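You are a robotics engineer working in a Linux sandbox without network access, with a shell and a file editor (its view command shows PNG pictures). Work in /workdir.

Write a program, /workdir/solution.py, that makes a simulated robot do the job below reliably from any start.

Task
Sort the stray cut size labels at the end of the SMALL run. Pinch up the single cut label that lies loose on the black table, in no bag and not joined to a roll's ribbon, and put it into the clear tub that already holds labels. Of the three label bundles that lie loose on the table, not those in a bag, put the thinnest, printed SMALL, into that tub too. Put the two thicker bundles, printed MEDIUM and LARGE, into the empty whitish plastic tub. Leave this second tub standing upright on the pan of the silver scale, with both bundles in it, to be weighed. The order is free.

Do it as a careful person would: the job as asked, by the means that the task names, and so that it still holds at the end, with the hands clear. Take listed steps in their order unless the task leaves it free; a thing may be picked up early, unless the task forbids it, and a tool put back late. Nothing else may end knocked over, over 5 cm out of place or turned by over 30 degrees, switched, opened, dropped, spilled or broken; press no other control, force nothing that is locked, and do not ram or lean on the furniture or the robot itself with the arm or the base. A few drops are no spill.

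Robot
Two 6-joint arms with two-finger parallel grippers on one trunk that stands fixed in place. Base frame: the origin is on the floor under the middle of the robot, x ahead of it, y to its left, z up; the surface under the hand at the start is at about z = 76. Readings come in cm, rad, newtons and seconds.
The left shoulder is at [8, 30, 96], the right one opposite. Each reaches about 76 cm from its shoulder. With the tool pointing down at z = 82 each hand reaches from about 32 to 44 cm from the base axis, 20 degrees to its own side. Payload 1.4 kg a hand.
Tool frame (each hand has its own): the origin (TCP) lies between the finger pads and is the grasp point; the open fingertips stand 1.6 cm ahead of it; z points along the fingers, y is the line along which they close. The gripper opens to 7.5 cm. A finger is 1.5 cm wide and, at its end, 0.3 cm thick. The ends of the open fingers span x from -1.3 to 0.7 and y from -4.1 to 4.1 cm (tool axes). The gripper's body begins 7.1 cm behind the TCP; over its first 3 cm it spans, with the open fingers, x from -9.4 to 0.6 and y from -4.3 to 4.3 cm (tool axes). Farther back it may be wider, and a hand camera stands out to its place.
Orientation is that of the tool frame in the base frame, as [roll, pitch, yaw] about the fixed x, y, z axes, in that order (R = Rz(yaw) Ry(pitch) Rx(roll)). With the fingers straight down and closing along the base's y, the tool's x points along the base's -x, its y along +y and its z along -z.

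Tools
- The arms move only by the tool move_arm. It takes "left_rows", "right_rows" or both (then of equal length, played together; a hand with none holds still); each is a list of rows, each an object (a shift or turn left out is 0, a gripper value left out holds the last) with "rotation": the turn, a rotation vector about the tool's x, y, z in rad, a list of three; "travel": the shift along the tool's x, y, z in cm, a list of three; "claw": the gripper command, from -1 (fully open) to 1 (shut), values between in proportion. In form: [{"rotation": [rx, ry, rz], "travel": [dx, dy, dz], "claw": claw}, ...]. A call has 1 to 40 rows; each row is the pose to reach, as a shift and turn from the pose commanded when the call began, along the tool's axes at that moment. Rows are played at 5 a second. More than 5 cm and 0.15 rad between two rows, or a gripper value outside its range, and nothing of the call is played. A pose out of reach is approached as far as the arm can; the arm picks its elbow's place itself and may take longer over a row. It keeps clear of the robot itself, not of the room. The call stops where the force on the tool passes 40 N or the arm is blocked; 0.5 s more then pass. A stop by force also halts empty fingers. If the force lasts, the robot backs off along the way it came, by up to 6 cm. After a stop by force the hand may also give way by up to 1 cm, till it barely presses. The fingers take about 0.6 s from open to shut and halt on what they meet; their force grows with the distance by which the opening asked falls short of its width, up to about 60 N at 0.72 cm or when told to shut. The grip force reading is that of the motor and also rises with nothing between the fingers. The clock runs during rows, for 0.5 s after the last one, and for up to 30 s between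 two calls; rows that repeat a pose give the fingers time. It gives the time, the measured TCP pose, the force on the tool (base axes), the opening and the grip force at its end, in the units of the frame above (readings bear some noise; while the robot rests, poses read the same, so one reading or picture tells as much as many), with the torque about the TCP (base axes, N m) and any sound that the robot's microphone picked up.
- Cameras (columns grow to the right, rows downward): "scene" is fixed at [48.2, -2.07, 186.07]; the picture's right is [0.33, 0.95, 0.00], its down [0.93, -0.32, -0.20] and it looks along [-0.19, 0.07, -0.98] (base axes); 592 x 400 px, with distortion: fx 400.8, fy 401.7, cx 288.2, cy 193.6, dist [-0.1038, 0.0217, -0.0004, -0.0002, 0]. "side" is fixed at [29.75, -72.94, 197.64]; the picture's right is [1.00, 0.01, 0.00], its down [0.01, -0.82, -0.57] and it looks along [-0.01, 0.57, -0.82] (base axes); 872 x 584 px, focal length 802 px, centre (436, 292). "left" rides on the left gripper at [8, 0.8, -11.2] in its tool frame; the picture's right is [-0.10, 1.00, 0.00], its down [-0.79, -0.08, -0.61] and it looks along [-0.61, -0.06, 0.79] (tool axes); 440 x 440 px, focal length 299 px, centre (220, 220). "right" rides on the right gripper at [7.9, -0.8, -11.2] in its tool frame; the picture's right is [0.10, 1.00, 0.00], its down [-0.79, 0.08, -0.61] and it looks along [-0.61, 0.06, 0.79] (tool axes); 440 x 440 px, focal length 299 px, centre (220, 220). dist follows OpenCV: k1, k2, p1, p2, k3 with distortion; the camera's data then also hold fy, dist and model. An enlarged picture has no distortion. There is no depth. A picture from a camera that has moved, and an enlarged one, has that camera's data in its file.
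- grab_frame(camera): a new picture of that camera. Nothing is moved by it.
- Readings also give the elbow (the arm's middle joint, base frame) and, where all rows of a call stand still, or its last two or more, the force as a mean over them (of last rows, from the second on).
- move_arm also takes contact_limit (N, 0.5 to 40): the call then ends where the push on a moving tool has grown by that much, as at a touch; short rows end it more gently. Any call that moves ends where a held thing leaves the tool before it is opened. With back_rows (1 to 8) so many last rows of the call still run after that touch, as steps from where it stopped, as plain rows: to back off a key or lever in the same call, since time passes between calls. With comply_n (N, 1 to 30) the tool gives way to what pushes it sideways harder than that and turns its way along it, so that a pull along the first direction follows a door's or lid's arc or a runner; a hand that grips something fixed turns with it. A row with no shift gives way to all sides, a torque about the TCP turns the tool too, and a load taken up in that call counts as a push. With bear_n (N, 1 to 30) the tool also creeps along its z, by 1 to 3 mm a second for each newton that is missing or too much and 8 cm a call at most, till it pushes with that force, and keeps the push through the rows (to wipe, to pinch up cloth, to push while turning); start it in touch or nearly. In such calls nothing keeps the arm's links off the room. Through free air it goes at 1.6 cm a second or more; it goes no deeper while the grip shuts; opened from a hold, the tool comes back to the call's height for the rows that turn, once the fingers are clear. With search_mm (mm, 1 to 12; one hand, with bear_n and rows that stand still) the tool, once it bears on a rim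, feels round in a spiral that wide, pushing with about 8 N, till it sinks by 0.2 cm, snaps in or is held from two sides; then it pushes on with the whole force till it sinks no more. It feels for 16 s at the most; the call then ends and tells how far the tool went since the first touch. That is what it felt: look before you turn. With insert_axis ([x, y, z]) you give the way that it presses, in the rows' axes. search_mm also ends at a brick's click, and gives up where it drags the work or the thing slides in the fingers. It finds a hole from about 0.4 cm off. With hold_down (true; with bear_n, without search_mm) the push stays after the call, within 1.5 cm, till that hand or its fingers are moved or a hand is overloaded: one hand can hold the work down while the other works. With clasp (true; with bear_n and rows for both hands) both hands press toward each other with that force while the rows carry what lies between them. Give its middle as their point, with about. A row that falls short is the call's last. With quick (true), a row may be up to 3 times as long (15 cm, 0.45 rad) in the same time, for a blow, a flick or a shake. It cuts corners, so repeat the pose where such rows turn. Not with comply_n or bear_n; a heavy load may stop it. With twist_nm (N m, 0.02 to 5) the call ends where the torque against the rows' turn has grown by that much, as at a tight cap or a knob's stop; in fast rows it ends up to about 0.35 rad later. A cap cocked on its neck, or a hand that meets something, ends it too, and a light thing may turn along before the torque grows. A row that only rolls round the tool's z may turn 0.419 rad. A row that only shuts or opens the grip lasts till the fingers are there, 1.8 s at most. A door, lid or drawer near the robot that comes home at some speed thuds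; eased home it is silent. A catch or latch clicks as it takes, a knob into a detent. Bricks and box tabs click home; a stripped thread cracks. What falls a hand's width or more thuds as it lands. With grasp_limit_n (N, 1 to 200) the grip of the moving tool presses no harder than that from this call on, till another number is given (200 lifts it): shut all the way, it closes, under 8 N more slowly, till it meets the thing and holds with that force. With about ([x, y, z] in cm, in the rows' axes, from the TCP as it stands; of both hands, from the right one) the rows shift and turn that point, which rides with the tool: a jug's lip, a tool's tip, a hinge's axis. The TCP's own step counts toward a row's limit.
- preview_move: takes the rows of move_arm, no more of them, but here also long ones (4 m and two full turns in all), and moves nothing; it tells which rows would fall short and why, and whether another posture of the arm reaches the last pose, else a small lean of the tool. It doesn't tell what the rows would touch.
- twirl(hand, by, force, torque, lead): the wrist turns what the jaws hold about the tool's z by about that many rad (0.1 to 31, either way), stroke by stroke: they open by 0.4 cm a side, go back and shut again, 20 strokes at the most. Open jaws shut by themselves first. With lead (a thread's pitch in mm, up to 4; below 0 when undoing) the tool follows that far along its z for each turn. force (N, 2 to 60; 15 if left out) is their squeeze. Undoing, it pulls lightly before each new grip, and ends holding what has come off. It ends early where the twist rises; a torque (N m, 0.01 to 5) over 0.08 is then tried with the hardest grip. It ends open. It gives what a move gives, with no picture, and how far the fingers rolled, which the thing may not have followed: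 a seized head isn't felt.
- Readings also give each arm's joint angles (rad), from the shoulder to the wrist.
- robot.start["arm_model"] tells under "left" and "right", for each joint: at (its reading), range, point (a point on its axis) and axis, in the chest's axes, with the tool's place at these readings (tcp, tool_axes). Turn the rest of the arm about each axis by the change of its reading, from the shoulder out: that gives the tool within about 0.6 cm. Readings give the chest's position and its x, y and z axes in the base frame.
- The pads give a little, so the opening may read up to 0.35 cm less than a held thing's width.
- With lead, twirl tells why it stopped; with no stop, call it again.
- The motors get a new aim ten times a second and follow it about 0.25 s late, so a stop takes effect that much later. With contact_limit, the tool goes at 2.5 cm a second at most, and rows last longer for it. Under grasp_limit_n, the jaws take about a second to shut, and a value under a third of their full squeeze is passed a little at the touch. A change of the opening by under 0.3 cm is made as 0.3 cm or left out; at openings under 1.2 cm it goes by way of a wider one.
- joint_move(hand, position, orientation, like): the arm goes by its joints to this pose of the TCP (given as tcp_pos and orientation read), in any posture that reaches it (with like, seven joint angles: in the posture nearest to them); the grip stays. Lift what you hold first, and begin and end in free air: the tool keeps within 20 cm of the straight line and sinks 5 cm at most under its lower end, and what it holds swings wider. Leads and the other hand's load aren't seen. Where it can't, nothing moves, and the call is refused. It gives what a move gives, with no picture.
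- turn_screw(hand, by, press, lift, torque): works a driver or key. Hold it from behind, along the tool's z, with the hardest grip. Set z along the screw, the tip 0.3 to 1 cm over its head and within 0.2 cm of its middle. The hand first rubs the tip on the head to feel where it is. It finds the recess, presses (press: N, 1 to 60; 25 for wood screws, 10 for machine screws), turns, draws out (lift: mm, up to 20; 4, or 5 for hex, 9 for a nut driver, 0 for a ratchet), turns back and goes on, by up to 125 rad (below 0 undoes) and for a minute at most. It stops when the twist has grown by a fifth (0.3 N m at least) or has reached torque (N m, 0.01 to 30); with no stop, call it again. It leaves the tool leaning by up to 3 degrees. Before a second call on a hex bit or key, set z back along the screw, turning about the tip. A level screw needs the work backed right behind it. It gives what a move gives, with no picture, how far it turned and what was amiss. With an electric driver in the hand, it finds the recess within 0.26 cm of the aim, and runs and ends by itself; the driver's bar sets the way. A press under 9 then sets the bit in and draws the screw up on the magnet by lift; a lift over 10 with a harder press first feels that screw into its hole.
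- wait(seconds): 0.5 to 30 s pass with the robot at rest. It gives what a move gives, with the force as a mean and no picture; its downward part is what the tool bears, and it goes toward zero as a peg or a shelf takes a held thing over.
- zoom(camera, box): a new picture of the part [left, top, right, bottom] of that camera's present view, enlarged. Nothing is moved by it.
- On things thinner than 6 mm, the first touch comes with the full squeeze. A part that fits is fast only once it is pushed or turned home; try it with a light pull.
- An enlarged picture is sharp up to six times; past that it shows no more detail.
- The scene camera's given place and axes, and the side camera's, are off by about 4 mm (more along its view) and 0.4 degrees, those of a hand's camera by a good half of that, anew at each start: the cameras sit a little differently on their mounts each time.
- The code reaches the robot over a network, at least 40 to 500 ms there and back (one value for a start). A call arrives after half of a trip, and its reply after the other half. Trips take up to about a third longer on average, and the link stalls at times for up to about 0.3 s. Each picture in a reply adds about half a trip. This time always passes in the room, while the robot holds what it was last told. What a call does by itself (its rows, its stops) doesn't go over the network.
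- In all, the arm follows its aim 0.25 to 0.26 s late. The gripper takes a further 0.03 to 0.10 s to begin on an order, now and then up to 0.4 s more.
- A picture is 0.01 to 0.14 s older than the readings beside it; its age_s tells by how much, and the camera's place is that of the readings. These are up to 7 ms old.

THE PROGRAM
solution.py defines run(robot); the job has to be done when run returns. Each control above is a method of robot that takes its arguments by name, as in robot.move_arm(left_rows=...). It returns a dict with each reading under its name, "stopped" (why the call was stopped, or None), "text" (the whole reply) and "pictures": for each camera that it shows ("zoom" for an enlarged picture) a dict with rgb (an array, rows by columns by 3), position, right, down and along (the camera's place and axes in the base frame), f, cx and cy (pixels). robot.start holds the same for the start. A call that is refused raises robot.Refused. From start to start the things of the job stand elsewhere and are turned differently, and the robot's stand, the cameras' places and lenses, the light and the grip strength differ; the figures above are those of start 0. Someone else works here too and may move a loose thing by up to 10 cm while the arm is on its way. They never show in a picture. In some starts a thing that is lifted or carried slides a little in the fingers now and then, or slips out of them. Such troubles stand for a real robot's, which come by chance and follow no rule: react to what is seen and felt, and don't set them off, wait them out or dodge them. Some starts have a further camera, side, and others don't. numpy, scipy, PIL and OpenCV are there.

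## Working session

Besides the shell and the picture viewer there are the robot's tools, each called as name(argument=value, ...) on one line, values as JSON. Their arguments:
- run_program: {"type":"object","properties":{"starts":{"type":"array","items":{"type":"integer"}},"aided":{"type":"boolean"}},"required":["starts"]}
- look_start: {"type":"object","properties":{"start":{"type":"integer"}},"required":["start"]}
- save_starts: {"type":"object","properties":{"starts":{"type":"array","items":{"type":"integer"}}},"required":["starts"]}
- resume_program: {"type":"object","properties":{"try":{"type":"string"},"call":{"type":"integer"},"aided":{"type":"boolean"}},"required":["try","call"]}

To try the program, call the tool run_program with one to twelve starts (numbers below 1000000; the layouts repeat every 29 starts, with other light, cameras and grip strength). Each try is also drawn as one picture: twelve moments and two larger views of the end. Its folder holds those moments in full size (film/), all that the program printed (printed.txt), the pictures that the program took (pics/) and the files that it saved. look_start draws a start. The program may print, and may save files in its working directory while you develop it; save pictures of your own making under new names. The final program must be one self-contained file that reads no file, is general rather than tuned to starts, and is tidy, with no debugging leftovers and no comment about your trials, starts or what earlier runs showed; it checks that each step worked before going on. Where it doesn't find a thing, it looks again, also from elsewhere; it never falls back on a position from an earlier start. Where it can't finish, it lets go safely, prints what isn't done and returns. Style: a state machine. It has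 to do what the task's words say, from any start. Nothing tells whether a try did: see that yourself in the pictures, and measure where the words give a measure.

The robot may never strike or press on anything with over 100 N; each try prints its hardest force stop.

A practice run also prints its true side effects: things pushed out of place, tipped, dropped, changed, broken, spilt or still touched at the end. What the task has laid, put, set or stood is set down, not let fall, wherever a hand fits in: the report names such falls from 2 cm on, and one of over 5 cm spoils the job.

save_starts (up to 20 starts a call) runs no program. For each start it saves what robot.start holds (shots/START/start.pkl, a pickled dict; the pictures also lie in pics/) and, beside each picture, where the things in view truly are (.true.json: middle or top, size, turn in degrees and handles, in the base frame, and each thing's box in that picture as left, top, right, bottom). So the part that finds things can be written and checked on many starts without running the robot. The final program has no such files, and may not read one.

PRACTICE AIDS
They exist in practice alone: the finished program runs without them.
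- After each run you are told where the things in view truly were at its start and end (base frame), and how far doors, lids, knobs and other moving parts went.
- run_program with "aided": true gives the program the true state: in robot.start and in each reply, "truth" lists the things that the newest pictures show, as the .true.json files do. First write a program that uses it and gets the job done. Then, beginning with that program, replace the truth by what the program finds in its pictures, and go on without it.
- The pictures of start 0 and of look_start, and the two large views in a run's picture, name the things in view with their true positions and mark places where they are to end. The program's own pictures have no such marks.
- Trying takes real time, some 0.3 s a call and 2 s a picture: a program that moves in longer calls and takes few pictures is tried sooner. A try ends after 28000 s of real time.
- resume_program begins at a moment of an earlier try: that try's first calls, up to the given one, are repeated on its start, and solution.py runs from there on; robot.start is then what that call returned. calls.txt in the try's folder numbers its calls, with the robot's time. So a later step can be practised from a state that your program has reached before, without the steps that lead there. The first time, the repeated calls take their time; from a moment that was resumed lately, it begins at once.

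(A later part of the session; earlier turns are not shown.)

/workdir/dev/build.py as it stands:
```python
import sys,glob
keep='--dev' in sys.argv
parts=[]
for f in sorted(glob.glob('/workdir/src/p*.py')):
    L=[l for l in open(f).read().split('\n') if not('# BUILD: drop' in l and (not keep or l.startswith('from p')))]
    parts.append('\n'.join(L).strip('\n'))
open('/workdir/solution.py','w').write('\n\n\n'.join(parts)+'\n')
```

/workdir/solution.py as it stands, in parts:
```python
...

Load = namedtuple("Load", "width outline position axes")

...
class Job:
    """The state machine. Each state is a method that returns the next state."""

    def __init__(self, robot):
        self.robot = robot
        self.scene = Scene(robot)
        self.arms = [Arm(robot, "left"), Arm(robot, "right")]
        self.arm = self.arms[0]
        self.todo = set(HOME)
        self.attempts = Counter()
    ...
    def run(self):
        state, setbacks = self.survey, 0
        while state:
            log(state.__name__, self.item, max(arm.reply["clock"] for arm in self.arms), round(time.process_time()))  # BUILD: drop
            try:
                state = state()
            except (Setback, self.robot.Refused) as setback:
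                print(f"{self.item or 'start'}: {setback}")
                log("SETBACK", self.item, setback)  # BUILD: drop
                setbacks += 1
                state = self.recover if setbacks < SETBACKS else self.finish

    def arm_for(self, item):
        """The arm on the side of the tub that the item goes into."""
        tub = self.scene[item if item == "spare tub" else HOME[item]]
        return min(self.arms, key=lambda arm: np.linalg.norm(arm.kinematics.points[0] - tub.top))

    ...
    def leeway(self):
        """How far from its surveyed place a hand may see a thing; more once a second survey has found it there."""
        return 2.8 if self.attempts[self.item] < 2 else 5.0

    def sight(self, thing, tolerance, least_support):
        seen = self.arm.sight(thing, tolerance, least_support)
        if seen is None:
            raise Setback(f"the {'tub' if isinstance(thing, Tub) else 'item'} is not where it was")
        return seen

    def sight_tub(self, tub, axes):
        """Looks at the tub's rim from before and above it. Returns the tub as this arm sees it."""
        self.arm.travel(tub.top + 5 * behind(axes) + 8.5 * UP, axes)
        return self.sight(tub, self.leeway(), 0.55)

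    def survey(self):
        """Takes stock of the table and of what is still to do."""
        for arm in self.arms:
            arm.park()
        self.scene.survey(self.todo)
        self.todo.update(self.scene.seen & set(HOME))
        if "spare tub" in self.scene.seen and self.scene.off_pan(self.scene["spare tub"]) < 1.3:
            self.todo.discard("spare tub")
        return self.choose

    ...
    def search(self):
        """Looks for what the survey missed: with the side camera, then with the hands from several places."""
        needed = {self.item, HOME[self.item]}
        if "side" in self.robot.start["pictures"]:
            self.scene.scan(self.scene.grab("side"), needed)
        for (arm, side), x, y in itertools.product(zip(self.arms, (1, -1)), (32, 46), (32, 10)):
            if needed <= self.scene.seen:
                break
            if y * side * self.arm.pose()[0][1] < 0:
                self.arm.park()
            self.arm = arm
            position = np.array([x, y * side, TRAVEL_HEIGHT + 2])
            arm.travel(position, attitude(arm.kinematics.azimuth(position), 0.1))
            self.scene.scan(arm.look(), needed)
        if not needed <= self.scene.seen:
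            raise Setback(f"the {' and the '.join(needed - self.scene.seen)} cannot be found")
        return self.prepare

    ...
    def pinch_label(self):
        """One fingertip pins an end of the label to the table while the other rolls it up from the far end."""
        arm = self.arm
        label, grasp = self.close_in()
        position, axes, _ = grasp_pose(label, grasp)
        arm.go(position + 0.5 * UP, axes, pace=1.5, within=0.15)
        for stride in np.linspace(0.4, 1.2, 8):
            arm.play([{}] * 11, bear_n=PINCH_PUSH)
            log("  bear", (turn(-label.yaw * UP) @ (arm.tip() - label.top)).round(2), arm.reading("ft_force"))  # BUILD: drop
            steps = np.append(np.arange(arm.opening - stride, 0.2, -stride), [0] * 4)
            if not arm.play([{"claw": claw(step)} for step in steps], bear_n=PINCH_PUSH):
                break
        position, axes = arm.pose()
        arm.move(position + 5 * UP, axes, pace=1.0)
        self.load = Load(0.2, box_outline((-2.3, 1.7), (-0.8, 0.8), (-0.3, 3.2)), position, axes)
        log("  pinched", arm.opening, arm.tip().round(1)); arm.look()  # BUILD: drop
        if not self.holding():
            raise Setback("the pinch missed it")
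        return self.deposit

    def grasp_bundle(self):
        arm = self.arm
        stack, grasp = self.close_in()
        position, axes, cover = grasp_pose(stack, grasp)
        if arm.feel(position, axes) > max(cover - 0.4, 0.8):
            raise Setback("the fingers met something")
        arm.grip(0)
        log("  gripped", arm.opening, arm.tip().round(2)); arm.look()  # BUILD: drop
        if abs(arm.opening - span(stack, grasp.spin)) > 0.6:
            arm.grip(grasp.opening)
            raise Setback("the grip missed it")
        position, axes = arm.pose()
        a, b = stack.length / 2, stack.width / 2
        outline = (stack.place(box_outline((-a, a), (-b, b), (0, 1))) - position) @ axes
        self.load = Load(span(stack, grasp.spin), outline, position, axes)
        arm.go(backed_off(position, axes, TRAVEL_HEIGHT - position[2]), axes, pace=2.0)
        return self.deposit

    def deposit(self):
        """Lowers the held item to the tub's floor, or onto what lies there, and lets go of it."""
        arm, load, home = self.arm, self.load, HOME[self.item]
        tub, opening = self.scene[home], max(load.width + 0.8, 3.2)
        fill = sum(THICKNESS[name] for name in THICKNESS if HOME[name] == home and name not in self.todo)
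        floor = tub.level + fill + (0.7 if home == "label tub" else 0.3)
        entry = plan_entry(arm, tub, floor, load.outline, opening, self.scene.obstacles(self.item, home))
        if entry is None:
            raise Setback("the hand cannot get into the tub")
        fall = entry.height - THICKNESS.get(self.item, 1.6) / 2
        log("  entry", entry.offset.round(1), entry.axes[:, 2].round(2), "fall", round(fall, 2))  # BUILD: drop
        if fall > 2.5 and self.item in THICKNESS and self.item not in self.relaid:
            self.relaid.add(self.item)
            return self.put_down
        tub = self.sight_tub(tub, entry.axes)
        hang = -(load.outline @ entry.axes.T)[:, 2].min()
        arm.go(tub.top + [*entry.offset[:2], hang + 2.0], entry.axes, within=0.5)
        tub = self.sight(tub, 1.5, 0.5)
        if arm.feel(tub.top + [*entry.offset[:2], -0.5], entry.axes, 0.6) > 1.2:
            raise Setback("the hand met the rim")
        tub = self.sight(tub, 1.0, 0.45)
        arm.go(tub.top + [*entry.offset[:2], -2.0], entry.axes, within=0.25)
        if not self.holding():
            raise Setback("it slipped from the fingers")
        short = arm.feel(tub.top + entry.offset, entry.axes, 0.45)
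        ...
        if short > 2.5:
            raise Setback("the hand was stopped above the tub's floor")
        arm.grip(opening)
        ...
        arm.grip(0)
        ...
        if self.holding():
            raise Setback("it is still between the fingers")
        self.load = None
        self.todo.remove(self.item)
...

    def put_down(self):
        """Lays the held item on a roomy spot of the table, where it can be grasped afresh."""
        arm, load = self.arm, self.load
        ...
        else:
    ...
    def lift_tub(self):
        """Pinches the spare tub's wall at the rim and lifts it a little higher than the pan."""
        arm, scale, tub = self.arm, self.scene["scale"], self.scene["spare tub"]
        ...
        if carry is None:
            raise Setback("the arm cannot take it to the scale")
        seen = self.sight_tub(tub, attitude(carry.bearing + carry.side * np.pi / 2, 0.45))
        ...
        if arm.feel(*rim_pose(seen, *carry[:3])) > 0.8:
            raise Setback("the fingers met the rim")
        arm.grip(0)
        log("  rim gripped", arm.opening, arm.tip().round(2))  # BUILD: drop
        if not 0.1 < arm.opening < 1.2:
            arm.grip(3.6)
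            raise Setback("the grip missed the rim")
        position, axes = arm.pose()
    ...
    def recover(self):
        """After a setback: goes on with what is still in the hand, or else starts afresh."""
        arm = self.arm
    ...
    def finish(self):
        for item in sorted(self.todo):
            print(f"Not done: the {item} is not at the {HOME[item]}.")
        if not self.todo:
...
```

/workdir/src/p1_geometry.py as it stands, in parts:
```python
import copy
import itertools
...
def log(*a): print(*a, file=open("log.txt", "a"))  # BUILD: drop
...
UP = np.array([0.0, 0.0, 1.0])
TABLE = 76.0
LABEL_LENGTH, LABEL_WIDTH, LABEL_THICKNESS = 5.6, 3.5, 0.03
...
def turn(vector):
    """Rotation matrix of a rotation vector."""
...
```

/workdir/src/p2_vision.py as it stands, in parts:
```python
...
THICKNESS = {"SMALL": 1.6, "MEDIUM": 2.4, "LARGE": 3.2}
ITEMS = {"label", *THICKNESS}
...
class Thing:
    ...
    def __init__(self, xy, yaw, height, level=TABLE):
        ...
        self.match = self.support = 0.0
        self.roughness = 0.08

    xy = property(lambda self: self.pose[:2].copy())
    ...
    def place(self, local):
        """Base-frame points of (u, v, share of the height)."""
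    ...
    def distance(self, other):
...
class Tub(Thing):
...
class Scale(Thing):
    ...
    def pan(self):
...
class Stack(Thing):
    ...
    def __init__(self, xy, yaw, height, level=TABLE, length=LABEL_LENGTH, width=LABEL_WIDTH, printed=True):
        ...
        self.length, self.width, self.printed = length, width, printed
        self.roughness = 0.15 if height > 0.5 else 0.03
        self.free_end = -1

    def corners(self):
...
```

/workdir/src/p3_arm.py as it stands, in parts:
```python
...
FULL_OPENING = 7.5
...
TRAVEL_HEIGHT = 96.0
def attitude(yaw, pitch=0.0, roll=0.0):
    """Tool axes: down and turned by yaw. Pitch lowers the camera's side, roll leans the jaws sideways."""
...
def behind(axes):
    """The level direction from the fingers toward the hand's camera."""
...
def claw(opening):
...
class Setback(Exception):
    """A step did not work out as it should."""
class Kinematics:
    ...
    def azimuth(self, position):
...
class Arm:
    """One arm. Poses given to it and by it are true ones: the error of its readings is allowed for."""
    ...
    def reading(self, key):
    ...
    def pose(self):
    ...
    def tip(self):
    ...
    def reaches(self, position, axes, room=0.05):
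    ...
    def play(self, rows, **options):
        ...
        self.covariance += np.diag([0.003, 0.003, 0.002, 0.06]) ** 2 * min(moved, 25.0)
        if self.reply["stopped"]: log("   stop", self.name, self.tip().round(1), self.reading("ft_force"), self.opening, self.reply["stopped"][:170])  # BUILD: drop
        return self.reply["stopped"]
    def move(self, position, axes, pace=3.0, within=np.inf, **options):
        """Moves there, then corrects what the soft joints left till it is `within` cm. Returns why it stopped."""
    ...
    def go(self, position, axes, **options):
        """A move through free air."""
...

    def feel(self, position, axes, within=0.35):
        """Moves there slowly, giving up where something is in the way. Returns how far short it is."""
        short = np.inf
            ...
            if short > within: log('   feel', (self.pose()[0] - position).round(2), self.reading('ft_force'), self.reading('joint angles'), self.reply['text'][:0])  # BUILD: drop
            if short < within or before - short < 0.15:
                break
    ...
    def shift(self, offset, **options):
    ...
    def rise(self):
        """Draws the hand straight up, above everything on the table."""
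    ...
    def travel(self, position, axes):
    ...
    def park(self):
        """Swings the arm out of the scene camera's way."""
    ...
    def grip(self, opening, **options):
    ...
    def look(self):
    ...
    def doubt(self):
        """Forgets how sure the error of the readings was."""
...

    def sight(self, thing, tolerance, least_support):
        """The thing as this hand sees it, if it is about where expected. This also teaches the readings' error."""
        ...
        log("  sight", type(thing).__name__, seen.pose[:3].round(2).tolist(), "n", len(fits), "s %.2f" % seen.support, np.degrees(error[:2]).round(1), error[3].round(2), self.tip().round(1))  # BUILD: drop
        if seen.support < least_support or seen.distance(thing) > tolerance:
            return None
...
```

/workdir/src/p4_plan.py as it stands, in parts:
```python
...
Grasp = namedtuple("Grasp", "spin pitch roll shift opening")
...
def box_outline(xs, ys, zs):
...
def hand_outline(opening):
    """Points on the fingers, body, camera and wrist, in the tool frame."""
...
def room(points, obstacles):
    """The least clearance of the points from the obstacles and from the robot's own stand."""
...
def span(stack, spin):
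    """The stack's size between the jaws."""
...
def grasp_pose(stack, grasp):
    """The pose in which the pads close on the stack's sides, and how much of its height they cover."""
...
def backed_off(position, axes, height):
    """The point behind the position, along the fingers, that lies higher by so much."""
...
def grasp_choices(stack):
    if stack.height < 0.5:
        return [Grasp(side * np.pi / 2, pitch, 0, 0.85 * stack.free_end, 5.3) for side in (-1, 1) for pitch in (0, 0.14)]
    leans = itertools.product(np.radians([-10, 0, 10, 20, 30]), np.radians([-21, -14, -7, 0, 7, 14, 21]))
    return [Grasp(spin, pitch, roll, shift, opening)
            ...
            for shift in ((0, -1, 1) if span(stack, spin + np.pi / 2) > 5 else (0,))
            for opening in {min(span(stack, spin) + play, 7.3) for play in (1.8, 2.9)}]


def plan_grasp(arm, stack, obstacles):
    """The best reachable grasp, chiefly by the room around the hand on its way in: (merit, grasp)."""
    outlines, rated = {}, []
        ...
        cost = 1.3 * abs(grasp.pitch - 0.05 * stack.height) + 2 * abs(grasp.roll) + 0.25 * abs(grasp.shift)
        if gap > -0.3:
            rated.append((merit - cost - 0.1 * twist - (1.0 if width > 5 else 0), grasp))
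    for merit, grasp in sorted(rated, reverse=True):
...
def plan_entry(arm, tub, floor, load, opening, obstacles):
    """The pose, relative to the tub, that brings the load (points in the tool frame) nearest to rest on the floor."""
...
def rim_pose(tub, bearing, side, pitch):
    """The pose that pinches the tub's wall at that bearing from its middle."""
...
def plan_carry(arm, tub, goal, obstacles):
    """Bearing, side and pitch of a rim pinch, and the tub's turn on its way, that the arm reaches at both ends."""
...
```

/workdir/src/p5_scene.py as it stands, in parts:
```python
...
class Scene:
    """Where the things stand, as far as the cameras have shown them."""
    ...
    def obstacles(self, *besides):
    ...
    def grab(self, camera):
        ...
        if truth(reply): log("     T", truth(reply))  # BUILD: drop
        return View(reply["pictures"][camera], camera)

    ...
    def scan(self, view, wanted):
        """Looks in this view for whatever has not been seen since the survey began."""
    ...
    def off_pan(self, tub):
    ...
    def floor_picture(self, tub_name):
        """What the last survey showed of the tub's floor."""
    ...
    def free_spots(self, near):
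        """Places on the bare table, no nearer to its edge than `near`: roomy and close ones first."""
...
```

resume_program(try="022_start46", call=77, aided=true)

```text
start 46: the program ran to its end; ended at 113 s after 8 calls; force stops 0; side effects: spare tub is still touched; picture: runs/024_start46/film.png
truly, at the start (base frame, cm): single cut label middle [27.5, -25.0, 76.0], its own corners [[26.4, -21.9, 76.0], [24.2, -24.6, 76.0], [28.6, -28.1, 76.1], [30.8, -25.3, 76.0]], 100% lying open; label tub middle [47.3, -24.2, 81.9], turned -90.0 degrees; bundle of 100 SMALL labels middle [27.8, 6.6, 76.8], turned -93.0 degrees; bundle of 150 MEDIUM labels middle [27.0, 15.5, 77.2], turned -111.0 degrees; spare tub middle [41.1, 15.6, 81.9], turned -91.0 degrees; bundle of 200 LARGE labels middle [28.8, 24.5, 77.6], turned 158.0 degrees; kitchen scale pan top [59.0, 21.8, 77.8], turned 0.0 degrees; fourth label of the ribbon middle [38.1, -30.7, 80.9], its own corners [[36.0, -28.7, 80.1], [35.5, -32.2, 80.1], [40.3, -32.8, 80.3], [40.8, -29.3, 80.3]], 99% lying open; label roll middle [38.1, -30.7, 78.7], turned -97.0 degrees; end label of the ribbon middle [30.0, -29.7, 76.0], its own corners [[33.0, -28.4, 76.0], [32.6, -31.8, 76.0], [27.0, -31.1, 76.0], [27.4, -27.7, 76.0]], 100% lying open; second label of the ribbon middle [35.6, -30.4, 76.0], its own corners [[38.6, -29.1, 76.0], [38.2, -32.5, 76.0], [32.6, -31.8, 76.0], [33.1, -28.4, 76.0]], 100% lying open; third label of the ribbon middle [40.2, -31.0, 77.8], its own corners [[40.8, -29.3, 80.3], [40.4, -32.8, 80.3], [38.2, -32.5, 76.0], [38.7, -29.1, 76.0]], 54% lying open; care label middle [33.1, -39.8, 76.7], its own corners [[30.1, -38.4, 76.6], [30.4, -41.8, 76.6], [36.0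, -41.2, 76.4], [35.6, -37.7, 76.3]], 100% lying open; care label middle [36.2, -38.0, 76.2], its own corners [[39.5, -38.6, 76.0], [38.3, -35.4, 76.1], [33.0, -37.2, 76.1], [34.2, -40.5, 76.2]], 100% lying open; size label middle [33.0, -39.9, 76.3], its own corners [[29.8, -39.2, 76.7], [30.9, -42.5, 76.5], [36.3, -40.6, 76.3], [35.1, -37.3, 76.2]], 100% lying open; brand label middle [34.3, -39.7, 76.1], its own corners [[33.5, -42.9, 76.1], [36.8, -41.9, 76.0], [35.2, -36.5, 76.1], [31.9, -37.5, 76.1]], 100% lying open
truly, at the end (base frame, cm): single cut label middle [47.7, -24.7, 77.3], its own corners [[49.0, -22.5, 77.2], [45.7, -23.5, 76.8], [46.6, -26.9, 76.6], [49.9, -26.2, 76.8]], 86% lying open; label tub middle [47.9, -24.2, 81.9], turned -94.0 degrees; bundle of 100 SMALL labels middle [27.8, 6.6, 76.8], turned -93.0 degrees; bundle of 150 MEDIUM labels middle [27.0, 15.5, 77.2], turned -111.0 degrees; spare tub middle [38.2, 16.7, 83.5], turned -91.0 degrees; bundle of 200 LARGE labels middle [38.0, 16.8, 79.6], turned 67.0 degrees; kitchen scale pan top [59.0, 21.8, 77.8], turned 0.0 degrees; care label middle [41.5, 3.3, 76.9], its own corners [[42.8, 0.4, 77.9], [44.8, 3.1, 76.8], [40.2, 6.2, 76.1], [38.2, 3.5, 76.8]], 100% lying open; care label middle [39.5, 1.4, 77.3], its own corners [[42.5, 2.4, 78.2], [40.1, 4.6, 77.2], [36.5, 0.4, 76.4], [39.0, -1.9, 77.4]], 100% lying open; care label middle [42.1, 1.7, 78.1], its own corners [[45.1, 2.8, 78.7], [42.5, 4.9, 77.8], [39.0, 0.6, 77.4], [41.6, -1.6, 78.4]], 100% lying open; size label middle [41.6, 1.2, 78.2], its own corners [[38.8, 2.6, 77.2], [39.1, -0.9, 77.6], [44.4, -0.3, 79.1], [44.2, 3.2, 78.9]], 100% lying open; care label middle [40.3, 0.4, 78.0], its own corners [[37.4, -0.9, 77.3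], [40.2, -2.9, 78.2], [43.3, 1.7, 78.7], [40.6, 3.7, 77.7]], 100% lying open; care label middle [39.7, -0.4, 77.8], its own corners [[39.0, 2.8, 77.3], [36.7, 0.3, 76.5], [40.3, -3.6, 78.3], [42.6, -1.1, 79.0]], 100% lying open; size label middle [38.2, -1.6, 76.9], its own corners [[35.5, -3.3, 76.0], [38.5, -4.9, 77.0], [40.9, 0.1, 77.9], [38.0, 1.7, 76.7]], 100% lying open; brand label middle [45.5, 0.3, 77.6], its own corners [[46.8, -2.8, 77.6], [48.7, 0.1, 77.1], [44.1, 3.3, 77.7], [42.2, 0.4, 78.1]], 100% lying open; bagged bundle of 100 care labels middle [43.0, -0.8, 76.8], turned -104.0 degrees
4.28 [41.08, 15.59, 79.52] [0.6, 0.2, 6.4] 0.1 None single cu[47.7,-24.7,77.3] label tub[47.9,-24.2,81.9] 100 SMALL[27.8,6.6,76.8] 150 MEDIU[27.0,15.5,77.2] spare tub[41.8,15.2,82.5]7 200 LARGE[41.4,15.4,78.7]6 bagged 10[43.0,-0.8,76.8]
single cu[47.7,-24.7,77.3] label tub[47.9,-24.2,81.9] 100 SMALL[27.8,6.6,76.8] 150 MEDIU[27.0,15.5,77.2] spare tub[41.8,15.2,82.5]7 200 LARGE[41.4,15.4,78.7]6 bagged 10[43.0,-0.8,76.8]
4.23 [39.21, 16.37, 78.86] [3.6, -1.7, -0.5] 0.0 None
spare tub[40.9,15.6,82.1]2 200 LARGE[40.8,15.6,78.2]2
4.23 [37.27, 17.17, 79.29] [4.7, -1.4, -4.1] 0.1 None
spare tub[39.1,16.3,82.4]5 200 LARGE[38.8,16.4,78.5]5
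4.23 [36.5, 17.47, 80.44] [6.3, -1.9, -3.5] 0.1 None
spare tub[38.2,16.7,83.5]4 200 LARGE[38.0,16.8,79.6]4
```

```bash
cd /workdir && python3 - <<'E'
p='src/p3_arm.py'; s=open(p).read()
s=s.replace('''    def feel(self, position, axes, within=0.35):
        """Moves there slowly, giving up where something is in the way. Returns how far short it is."""''','''    def feel(self, position, axes, within=0.35, resting=np.inf):
        """Moves there slowly, giving up where it is blocked or rests with that force. Returns how far short it is."""''')
s=s.replace("if short < within or before - short < 0.15:",'if short < within or before - short < 0.15 or (short < 2.5 and self.reading("ft_force")[2] > resting):')
s=s.replace("def sight(self, thing, tolerance, least_support):","def sight(self, thing, tolerance):")
s=s.replace("if seen.support < least_support or","if seen.support < thing.least_support or")
open(p,'w').write(s)

p='src/p2_vision.py'; s=open(p).read()
s=s.replace("        self.roughness = 0.08\n","        self.roughness, self.least_support = 0.08, 0.45\n")
s=s.replace("        self.roughness = 0.15 if height > 0.5 else 0.03\n","        self.roughness = 0.15 if height > 0.5 else 0.03\n        self.least_support = 0.6 if printed else 0.45\n")
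open(p,'w').write(s)

p='src/p4_plan.py'; s=open(p).read()
s=s.replace('''        return [Grasp(side * np.pi / 2, pitch, 0, 0.85 * stack.free_end, 5.3) for side in (-1, 1) for pitch in (0, 0.14)]
''','''        shift, opening = (0.85 * stack.free_end, 5.3) if stack.length == LABEL_LENGTH else (0, 7.0)
        return [Grasp(side * np.pi / 2, pitch, 0, shift, opening) for side in (-1, 1) for pitch in (0, 0.14)]
''')
s=s.replace('''def plan_grasp(arm, stack, obstacles):
    """The best reachable grasp, chiefly by the room around the hand on its way in: (merit, grasp)."""''','''def plan_grasp(arm, stack, obstacles, failed):
    """The best reachable grasp, chiefly by the room around the hand on its way in: (merit, grasp)."""''')
s=s.replace('''        if gap > -0.3:
            rated''','''        cost += 0.3 * sum((grasp.spin == other.spin) + (grasp == other) for other in failed)
        if gap > -0.3:
            rated''')
s=s.replace('''            for opening in {min(span(stack, spin) + play, 7.3) for play in (1.8, 2.9)}]''','''            for opening in {min(span(stack, spin) + play, 7.3) for play in (1.8, 2.9)}]''')
open(p,'w').write(s)
E
cat > src/p6_job.py <<'E'
from p5_scene import *  # BUILD: drop
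import time  # BUILD: drop

Load = namedtuple("Load", "width outline position axes")
Pick = namedtuple("Pick", "merit arm grasp")

HOME = {"label": "label tub", "SMALL": "label tub", "MEDIUM": "spare tub", "LARGE": "spare tub", "spare tub": "scale"}
ATTEMPTS, SETBACKS = 7, 35
PINCH_PUSH = 16


class Job:
    """The state machine. Each state is a method that returns the next state."""

    def __init__(self, robot):
        self.robot = robot
        self.scene = Scene(robot)
        self.arms = [Arm(robot, "left"), Arm(robot, "right")]
        self.arm = self.arms[0]
        self.todo = set(HOME)
        self.attempts = Counter()
        self.tried = []
        self.relaid = set()
        self.item = self.grasp = self.load = None

    def run(self):
        state, setbacks = self.survey, 0
        while state:
            log(state.__name__, self.item, max(arm.reply["clock"] for arm in self.arms), round(time.process_time()))  # BUILD: drop
            try:
                state = state()
            except (Setback, self.robot.Refused) as setback:
                print(f"{self.item or 'start'}: {setback}")
                log("SETBACK", self.item, setback)  # BUILD: drop
                setbacks += 1
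                state = self.recover if setbacks < SETBACKS else self.finish

    # Helpers

    def arm_for(self, item):
        """The arm on the side of the tub that the item goes into."""
        tub = self.scene[item if item == "spare tub" else HOME[item]]
        return min(self.arms, key=lambda arm: np.linalg.norm(arm.kinematics.points[0] - tub.top))

    def best_pick(self, item):
        """How to take the item up: with the arm that will bring it to its tub, or else with the other one."""
        stack = self.scene[item]
        failed = [grasp for earlier, grasp in self.tried if earlier.distance(stack) < 0.7]
        for arm in sorted(self.arms, key=lambda arm: arm is not self.arm_for(item)):
            merit, grasp = plan_grasp(arm, stack, self.scene.obstacles(item), failed)
            if grasp is not None:
                return Pick(merit, arm, grasp)
        return None

    def merit(self, item):
        """How good a moment it is to deal with the item. The spare tub waits for its bundles unless it is in the way."""
        if item == "spare tub":
            waiting = [name for name in self.todo & {"MEDIUM", "LARGE"} if self.attempts[name] < ATTEMPTS]
            return -30.0 if waiting else 50.0
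        if not {item, HOME[item]} <= self.scene.seen:
            return -20.0
        pick = self.best_pick(item)
        if pick is None:
            return -40.0
        return 100.0 if item == "label" else pick.merit - 0.5 * self.attempts[item]

    def holding(self):
        return self.load is not None and self.arm.opening > 0.4 * self.load.width

    def leeway(self):
        """How far from its surveyed place a hand may see a thing; more once a second survey has found it there."""
        return 2.8 if self.attempts[self.item] < 2 else 5.0

    def sight(self, thing, tolerance):
        seen = self.arm.sight(thing, tolerance)
        if seen is None:
            raise Setback(f"the {'tub' if isinstance(thing, Tub) else 'item'} is not where it was")
        return seen

    def sight_tub(self, tub, axes):
        """Looks at the tub's rim from before and above it. Returns the tub as this arm sees it."""
        self.arm.travel(tub.top + 5 * behind(axes) + 8.5 * UP, axes)
        return self.sight(tub, self.leeway())

    def close_in(self):
        """Brings the open fingers to just over the item, looking at each step. Returns the item as last seen."""
        arm, grasp, stack = self.arm, self.grasp, self.scene[self.item]
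        self.tried.append((stack, grasp))
        position, axes, _ = grasp_pose(stack, grasp)
        arm.travel(backed_off(position, axes, TRAVEL_HEIGHT - position[2]), axes)
        arm.grip(grasp.opening)
        stack = self.sight(stack, self.leeway())
        for above, within in ((4.5, 0.6), (1.0, 0.25)):
            position, axes, cover = grasp_pose(stack, grasp)
            arm.go(backed_off(position, axes, max(cover, 0) + above + 3 * stack.roughness - 0.3), axes, pace=2.0, within=within)
            stack = self.sight(stack, 1.2)
        return stack

    def let_go(self):
        """Lowers what the hand holds till it rests, and opens the fingers."""
        if self.holding():
            position, axes = self.arm.pose()
            self.arm.feel(np.append(position[:2], TABLE + 2.0), axes)
        self.load = None
        if self.arm.opening < 6.0:
            self.arm.grip(max(self.arm.opening + 0.8, 3.6))

    # States

    def survey(self):
        """Takes stock of the table and of what is still to do."""
        for arm in self.arms:
            arm.park()
        self.scene.survey(self.todo)
        self.todo.update(self.scene.seen & set(HOME))
        if "spare tub" in self.scene.seen and self.scene.off_pan(self.scene["spare tub"]) < 1.3:
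            self.todo.discard("spare tub")
        return self.choose

    def choose(self):
        items = sorted(item for item in self.todo if self.attempts[item] < ATTEMPTS)
        if not items:
            return self.finish
        self.item = max(items, key=self.merit)
        self.attempts[self.item] += 1
        if not {self.item, HOME[self.item]} <= self.scene.seen:
            return self.search
        return self.prepare

    def search(self):
        """Looks for what the survey missed: with the side camera, then with the hands from several places."""
        needed = {self.item, HOME[self.item]}
        if "side" in self.robot.start["pictures"]:
            self.scene.scan(self.scene.grab("side"), needed)
        for (arm, side), x, y in itertools.product(zip(self.arms, (1, -1)), (32, 46), (32, 10)):
            if needed <= self.scene.seen:
                break
            if arm is not self.arm:
                self.arm.park()
                self.arm = arm
            position = np.array([x, y * side, TRAVEL_HEIGHT + 2])
            arm.travel(position, attitude(arm.kinematics.azimuth(position), 0.1))
            self.scene.scan(arm.look(), needed)
        if not needed <= self.scene.seen:
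            self.attempts[self.item] += 2
            raise Setback(f"the {' and the '.join(needed - self.scene.seen)} cannot be found")
        return self.prepare

    def prepare(self):
        """Picks the arm and, if the error of its readings is in doubt, measures it on the nearest tub's rim."""
        pick = Pick(0, self.arm_for(self.item), None) if self.item == "spare tub" else self.best_pick(self.item)
        if pick is None:
            raise Setback("no hand can get at it")
        _, self.arm, self.grasp = pick
        log("  grasp", round(pick.merit, 2), pick.grasp and np.round(pick.grasp, 2), pick.arm.name)  # BUILD: drop
        for arm in self.arms:
            if arm is not self.arm:
                arm.park()
        if self.item == "spare tub":
            return self.lift_tub
        if self.arm.in_doubt:
            tubs = [self.scene[name] for name in self.scene.seen & {"label tub", "spare tub"}]
            tub = min(tubs, key=lambda tub: np.linalg.norm(self.arm.kinematics.points[0] - tub.top))
            self.sight_tub(tub, attitude(self.arm.kinematics.azimuth(tub.top), 0.45))
        return self.pinch_label if self.item == "label" else self.grasp_bundle

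    def pinch_label(self):
        """One fingertip pins an end of the label to the table while the other rolls it up from the far end."""
        arm, label = self.arm, self.close_in()
        position, axes, _ = grasp_pose(label, self.grasp)
        arm.go(position + 0.5 * UP, axes, pace=1.5, within=0.15)
        for stride in np.linspace(0.4, 1.2, 8):
            arm.play([{}] * 11, bear_n=PINCH_PUSH)
            log("  bear", (turn(-label.yaw * UP) @ (arm.tip() - label.top)).round(2), arm.reading("ft_force"))  # BUILD: drop
            steps = np.append(np.arange(arm.opening - stride, 0.2, -stride), [0] * 4)
            if not arm.play([{"claw": claw(step)} for step in steps], bear_n=PINCH_PUSH):
                break
        position, axes = arm.pose()
        arm.move(position + 5 * UP, axes, pace=1.0)
        self.load = Load(0.2, box_outline((-2.3, 1.7), (-0.8, 0.8), (-0.3, 3.2)), position, axes)
        log("  pinched", arm.opening, arm.tip().round(1)); arm.look()  # BUILD: drop
        if not self.holding():
            raise Setback("the pinch missed it")
        return self.deposit

    def grasp_bundle(self):
        arm, grasp, stack = self.arm, self.grasp, self.close_in()
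        position, axes, cover = grasp_pose(stack, grasp)
        if arm.feel(position, axes) > max(cover - 0.4, 0.8) + stack.slack[4]:
            raise Setback("the fingers met something")
        arm.grip(0)
        log("  gripped", arm.opening, arm.tip().round(2)); arm.look()  # BUILD: drop
        if abs(arm.opening - span(stack, grasp.spin)) > 0.6:
            arm.grip(grasp.opening)
            raise Setback("the grip missed it")
        position, axes = arm.pose()
        a, b = stack.length / 2, stack.width / 2
        outline = (stack.place(box_outline((-a, a), (-b, b), (0, 1))) - position) @ axes
        self.load = Load(span(stack, grasp.spin), outline, position, axes)
        arm.go(backed_off(position, axes, TRAVEL_HEIGHT - position[2]), axes, pace=2.0)
        return self.deposit if arm is self.arm_for(self.item) else self.put_down

    def deposit(self):
        """Lowers the held item to the tub's floor, or onto what lies there, and lets go of it."""
        arm, load, home = self.arm, self.load, HOME[self.item]
        tub, opening = self.scene[home], max(load.width + 0.8, 3.2)
        fill = sum(THICKNESS[name] for name in THICKNESS if HOME[name] == home and name not in self.todo)
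        floor = tub.level + fill + (0.7 if home == "label tub" else 0.3)
        entry = plan_entry(arm, tub, floor, load.outline, opening, self.scene.obstacles(self.item, home))
        if entry is None:
            raise Setback("the hand cannot get into the tub")
        fall = entry.height - THICKNESS.get(self.item, 1.6) / 2
        log("  entry", entry.offset.round(1), entry.axes[:, 2].round(2), "fall", round(fall, 2))  # BUILD: drop
        if fall > 2.5 and self.item in THICKNESS and self.item not in self.relaid:
            self.relaid.add(self.item)
            return self.put_down
        tub = self.sight_tub(tub, entry.axes)
        hang = -(load.outline @ entry.axes.T)[:, 2].min()
        arm.go(tub.top + [*entry.offset[:2], hang + 2.0], entry.axes, within=0.5)
        tub = self.sight(tub, 1.5)
        if arm.feel(tub.top + [*entry.offset[:2], -0.5], entry.axes, 0.6) > 1.2:
            raise Setback("the hand met the rim")
        tub = self.sight(tub, 1.0)
        arm.feel(tub.top + [*entry.offset[:2], -2.0], entry.axes, 0.25, resting=7)
        if not self.holding():
            raise Setback("it slipped from the fingers")
        short = arm.feel(tub.top + entry.offset, entry.axes, 0.45, resting=7)
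        log("  down", round(short, 2), arm.tip().round(2), arm.reading("ft_force"), arm.opening); arm.look()  # BUILD: drop
        if short > 2.5 and self.attempts[self.item] < 3:
            raise Setback("the hand was stopped above the tub's floor")
        arm.grip(opening)
        arm.shift(4.5 * UP + 0.8 * behind(entry.axes), pace=1.0, within=1.0)
        arm.grip(0)
        log("  empty?", arm.opening); arm.look()  # BUILD: drop
        if self.holding():
            raise Setback("it is still between the fingers")
        self.load = None
        self.todo.remove(self.item)
        return self.verify

    def verify(self):
        """The item has left the hand. It is in its tub if the tub's floor has changed and it is seen nowhere else."""
        before = self.scene.floor_picture(HOME[self.item])
        self.survey()
        change = cv2.GaussianBlur(np.abs(self.scene.floor_picture(HOME[self.item]) - before), (0, 0), 4).max()
        log("  floor change", round(change))  # BUILD: drop
        if change > 10 and self.item not in self.scene.seen:
            self.todo.discard(self.item)
        elif self.item not in self.todo:
            self.todo.add(self.item)
            return self.survey
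        return self.choose

    def put_down(self):
        """Lays the held item on a roomy spot of the table, where it can be grasped afresh."""
        arm, load, taker = self.arm, self.load, self.arm_for(self.item)
        points = np.vstack([hand_outline(FULL_OPENING), load.outline])
        for spot in self.scene.free_spots(load.position[:2]):
            position = np.append(spot, load.position[2])
            axes = turn((arm.kinematics.azimuth(position) - arm.kinematics.azimuth(load.position)) * UP) @ load.axes
            if (room(position + points @ axes.T, self.scene.obstacles(self.item)) > 1.5
                    and all(arm.reaches(position + height * UP, axes, 0.15) for height in (0, 8))
                    and taker.reaches(position + 8 * UP, attitude(taker.kinematics.azimuth(position)), 0.2)):
                break
        else:
            position, axes = load.position, load.axes
        log("  spot", position.round(1))  # BUILD: drop
        arm.travel(backed_off(position, axes, TRAVEL_HEIGHT - position[2]), axes)
        arm.go(backed_off(position, axes, 3.0), axes, pace=2.0, within=0.8)
        arm.feel(position, axes, 0.5)
        arm.grip(max(load.width + 1.5, 4.2))
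        self.load = None
        arm.go(backed_off(position, axes, 7), axes, pace=2.0)
        return self.survey

    def lift_tub(self):
        """Pinches the spare tub's wall at the rim and lifts it a little higher than the pan."""
        arm, scale, tub = self.arm, self.scene["scale"], self.scene["spare tub"]
        goal = Tub(scale.pan, scale.top[2])
        carry = plan_carry(arm, tub, goal, self.scene.obstacles("spare tub"))
        log("  carry", carry and np.round(carry, 2))  # BUILD: drop
        if carry is None:
            raise Setback("the arm cannot take it to the scale")
        seen = self.sight_tub(tub, attitude(carry.bearing + carry.side * np.pi / 2, 0.45))
        arm.grip(3.6)
        for above, within in ((5.5, 0.6), (3.8, 0.3)):
            position, axes = rim_pose(seen, *carry[:3])
            arm.go(position + above * UP, axes, within=within)
            seen = self.sight(seen, 1.5)
        if arm.feel(*rim_pose(seen, *carry[:3])) > 0.8:
            raise Setback("the fingers met the rim")
        arm.grip(0)
        log("  rim gripped", arm.opening, arm.tip().round(2))  # BUILD: drop
        if not 0.1 < arm.opening < 1.2:
            raise Setback("the grip missed the rim")
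        position, axes = arm.pose()
        spun = turn(carry.spin * UP)
        self.load = Load(0.3, None, goal.top + (seen.top - tub.top) + spun @ (position - seen.top), spun @ axes)
        arm.go(position + (goal.level - tub.level + 2.4) * UP, axes, pace=1.0, within=0.6)
        arm.look()  # BUILD: drop
        return self.stand_tub

    def stand_tub(self):
        arm, position, axes = self.arm, self.load.position, self.load.axes
        arm.go(position + 2.4 * UP, axes, pace=1.2, within=0.6)
        arm.feel(position + 1.5 * UP, axes, 0.3, resting=7)
        arm.look()  # BUILD: drop
        if not self.holding():
            raise Setback("it slipped from the fingers")
        short = arm.feel(position - 0.2 * UP, axes, 0.6, resting=7)
        log("  set", round(short, 2), arm.reading("ft_force"))  # BUILD: drop
        arm.grip(3.0)
        self.load = None
        arm.shift(4 * UP, pace=1.2)
        arm.look()  # BUILD: drop
        return self.survey

    def recover(self):
        """After a setback: goes on with what is still in the hand, or else starts afresh."""
        arm, carried = self.arm, self.load is not None and self.item in ITEMS
        if carried and self.holding():
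            self.attempts[self.item] += 1
            arm.park()
            self.scene.survey(set())
            going_on = self.attempts[self.item] <= ATTEMPTS and arm is self.arm_for(self.item)
            return self.deposit if going_on else self.put_down
        self.let_go()
        arm.rise()
        arm.doubt()
        return self.verify if carried else self.survey

    def finish(self):
        """Frees the hands, draws them clear and reports."""
        with contextlib.suppress(Setback, self.robot.Refused):
            if self.load is not None:
                self.let_go()
            for arm in self.arms:
                arm.park()
        for item in sorted(self.todo):
            print(f"Not done: the {item} is not at the {HOME[item]}.")
        if not self.todo:
            print("Done.")


def run(robot):
    Job(robot).run()
E
sed -i 's/^import copy$/import contextlib\nimport copy/' src/p1_geometry.py
cat > dev/x_drop2.py <<'E'


_deposit = Job.deposit
def deposit(self):
    self.dropped = getattr(self, "dropped", set())
    if self.item in self.dropped:
        return _deposit(self)
    self.dropped.add(self.item)
    arm = self.arm
    rng = np.random.default_rng(int(abs(arm.pose()[0][0]) * 1e4))
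    tub = self.scene[HOME[self.item]]
    goal_axes = attitude(arm.kinematics.azimuth(tub.top), 0.42)
    goal = tub.top + 5 * behind(goal_axes) + 8.5 * UP
    arm.rise()
    share = rng.uniform(0.0, 0.55 if self.item == "label" else 0.8)
    rows = arm.rows(goal, goal_axes, 3.0)
    k = int(share * len(rows))
    rows = rows[:k + 4]
    for row in rows[k:]:
        row["claw"] = claw(self.load.width + 2.5)
    arm.play(rows[:40])
    arm.grip(0)
    log("DROP", self.item, round(share, 2))
    raise Setback("provoked drop")
Job.deposit = deposit
E
cat > dev/brief.sh <<'E'
for d in runs/$1_*; do echo "== $d"; grep -E "^SETBACK|^DROP|fallen|floor change|^   stop|^finish|^put_down|^search" $d/log.txt | sed 's/  */ /g' | cut -c1-${2:-110}; done
E
python3 dev/build.py --dev && cat dev/x_drop2.py >> solution.py && python3 -c "import solution"
```

```text
(no output)
```

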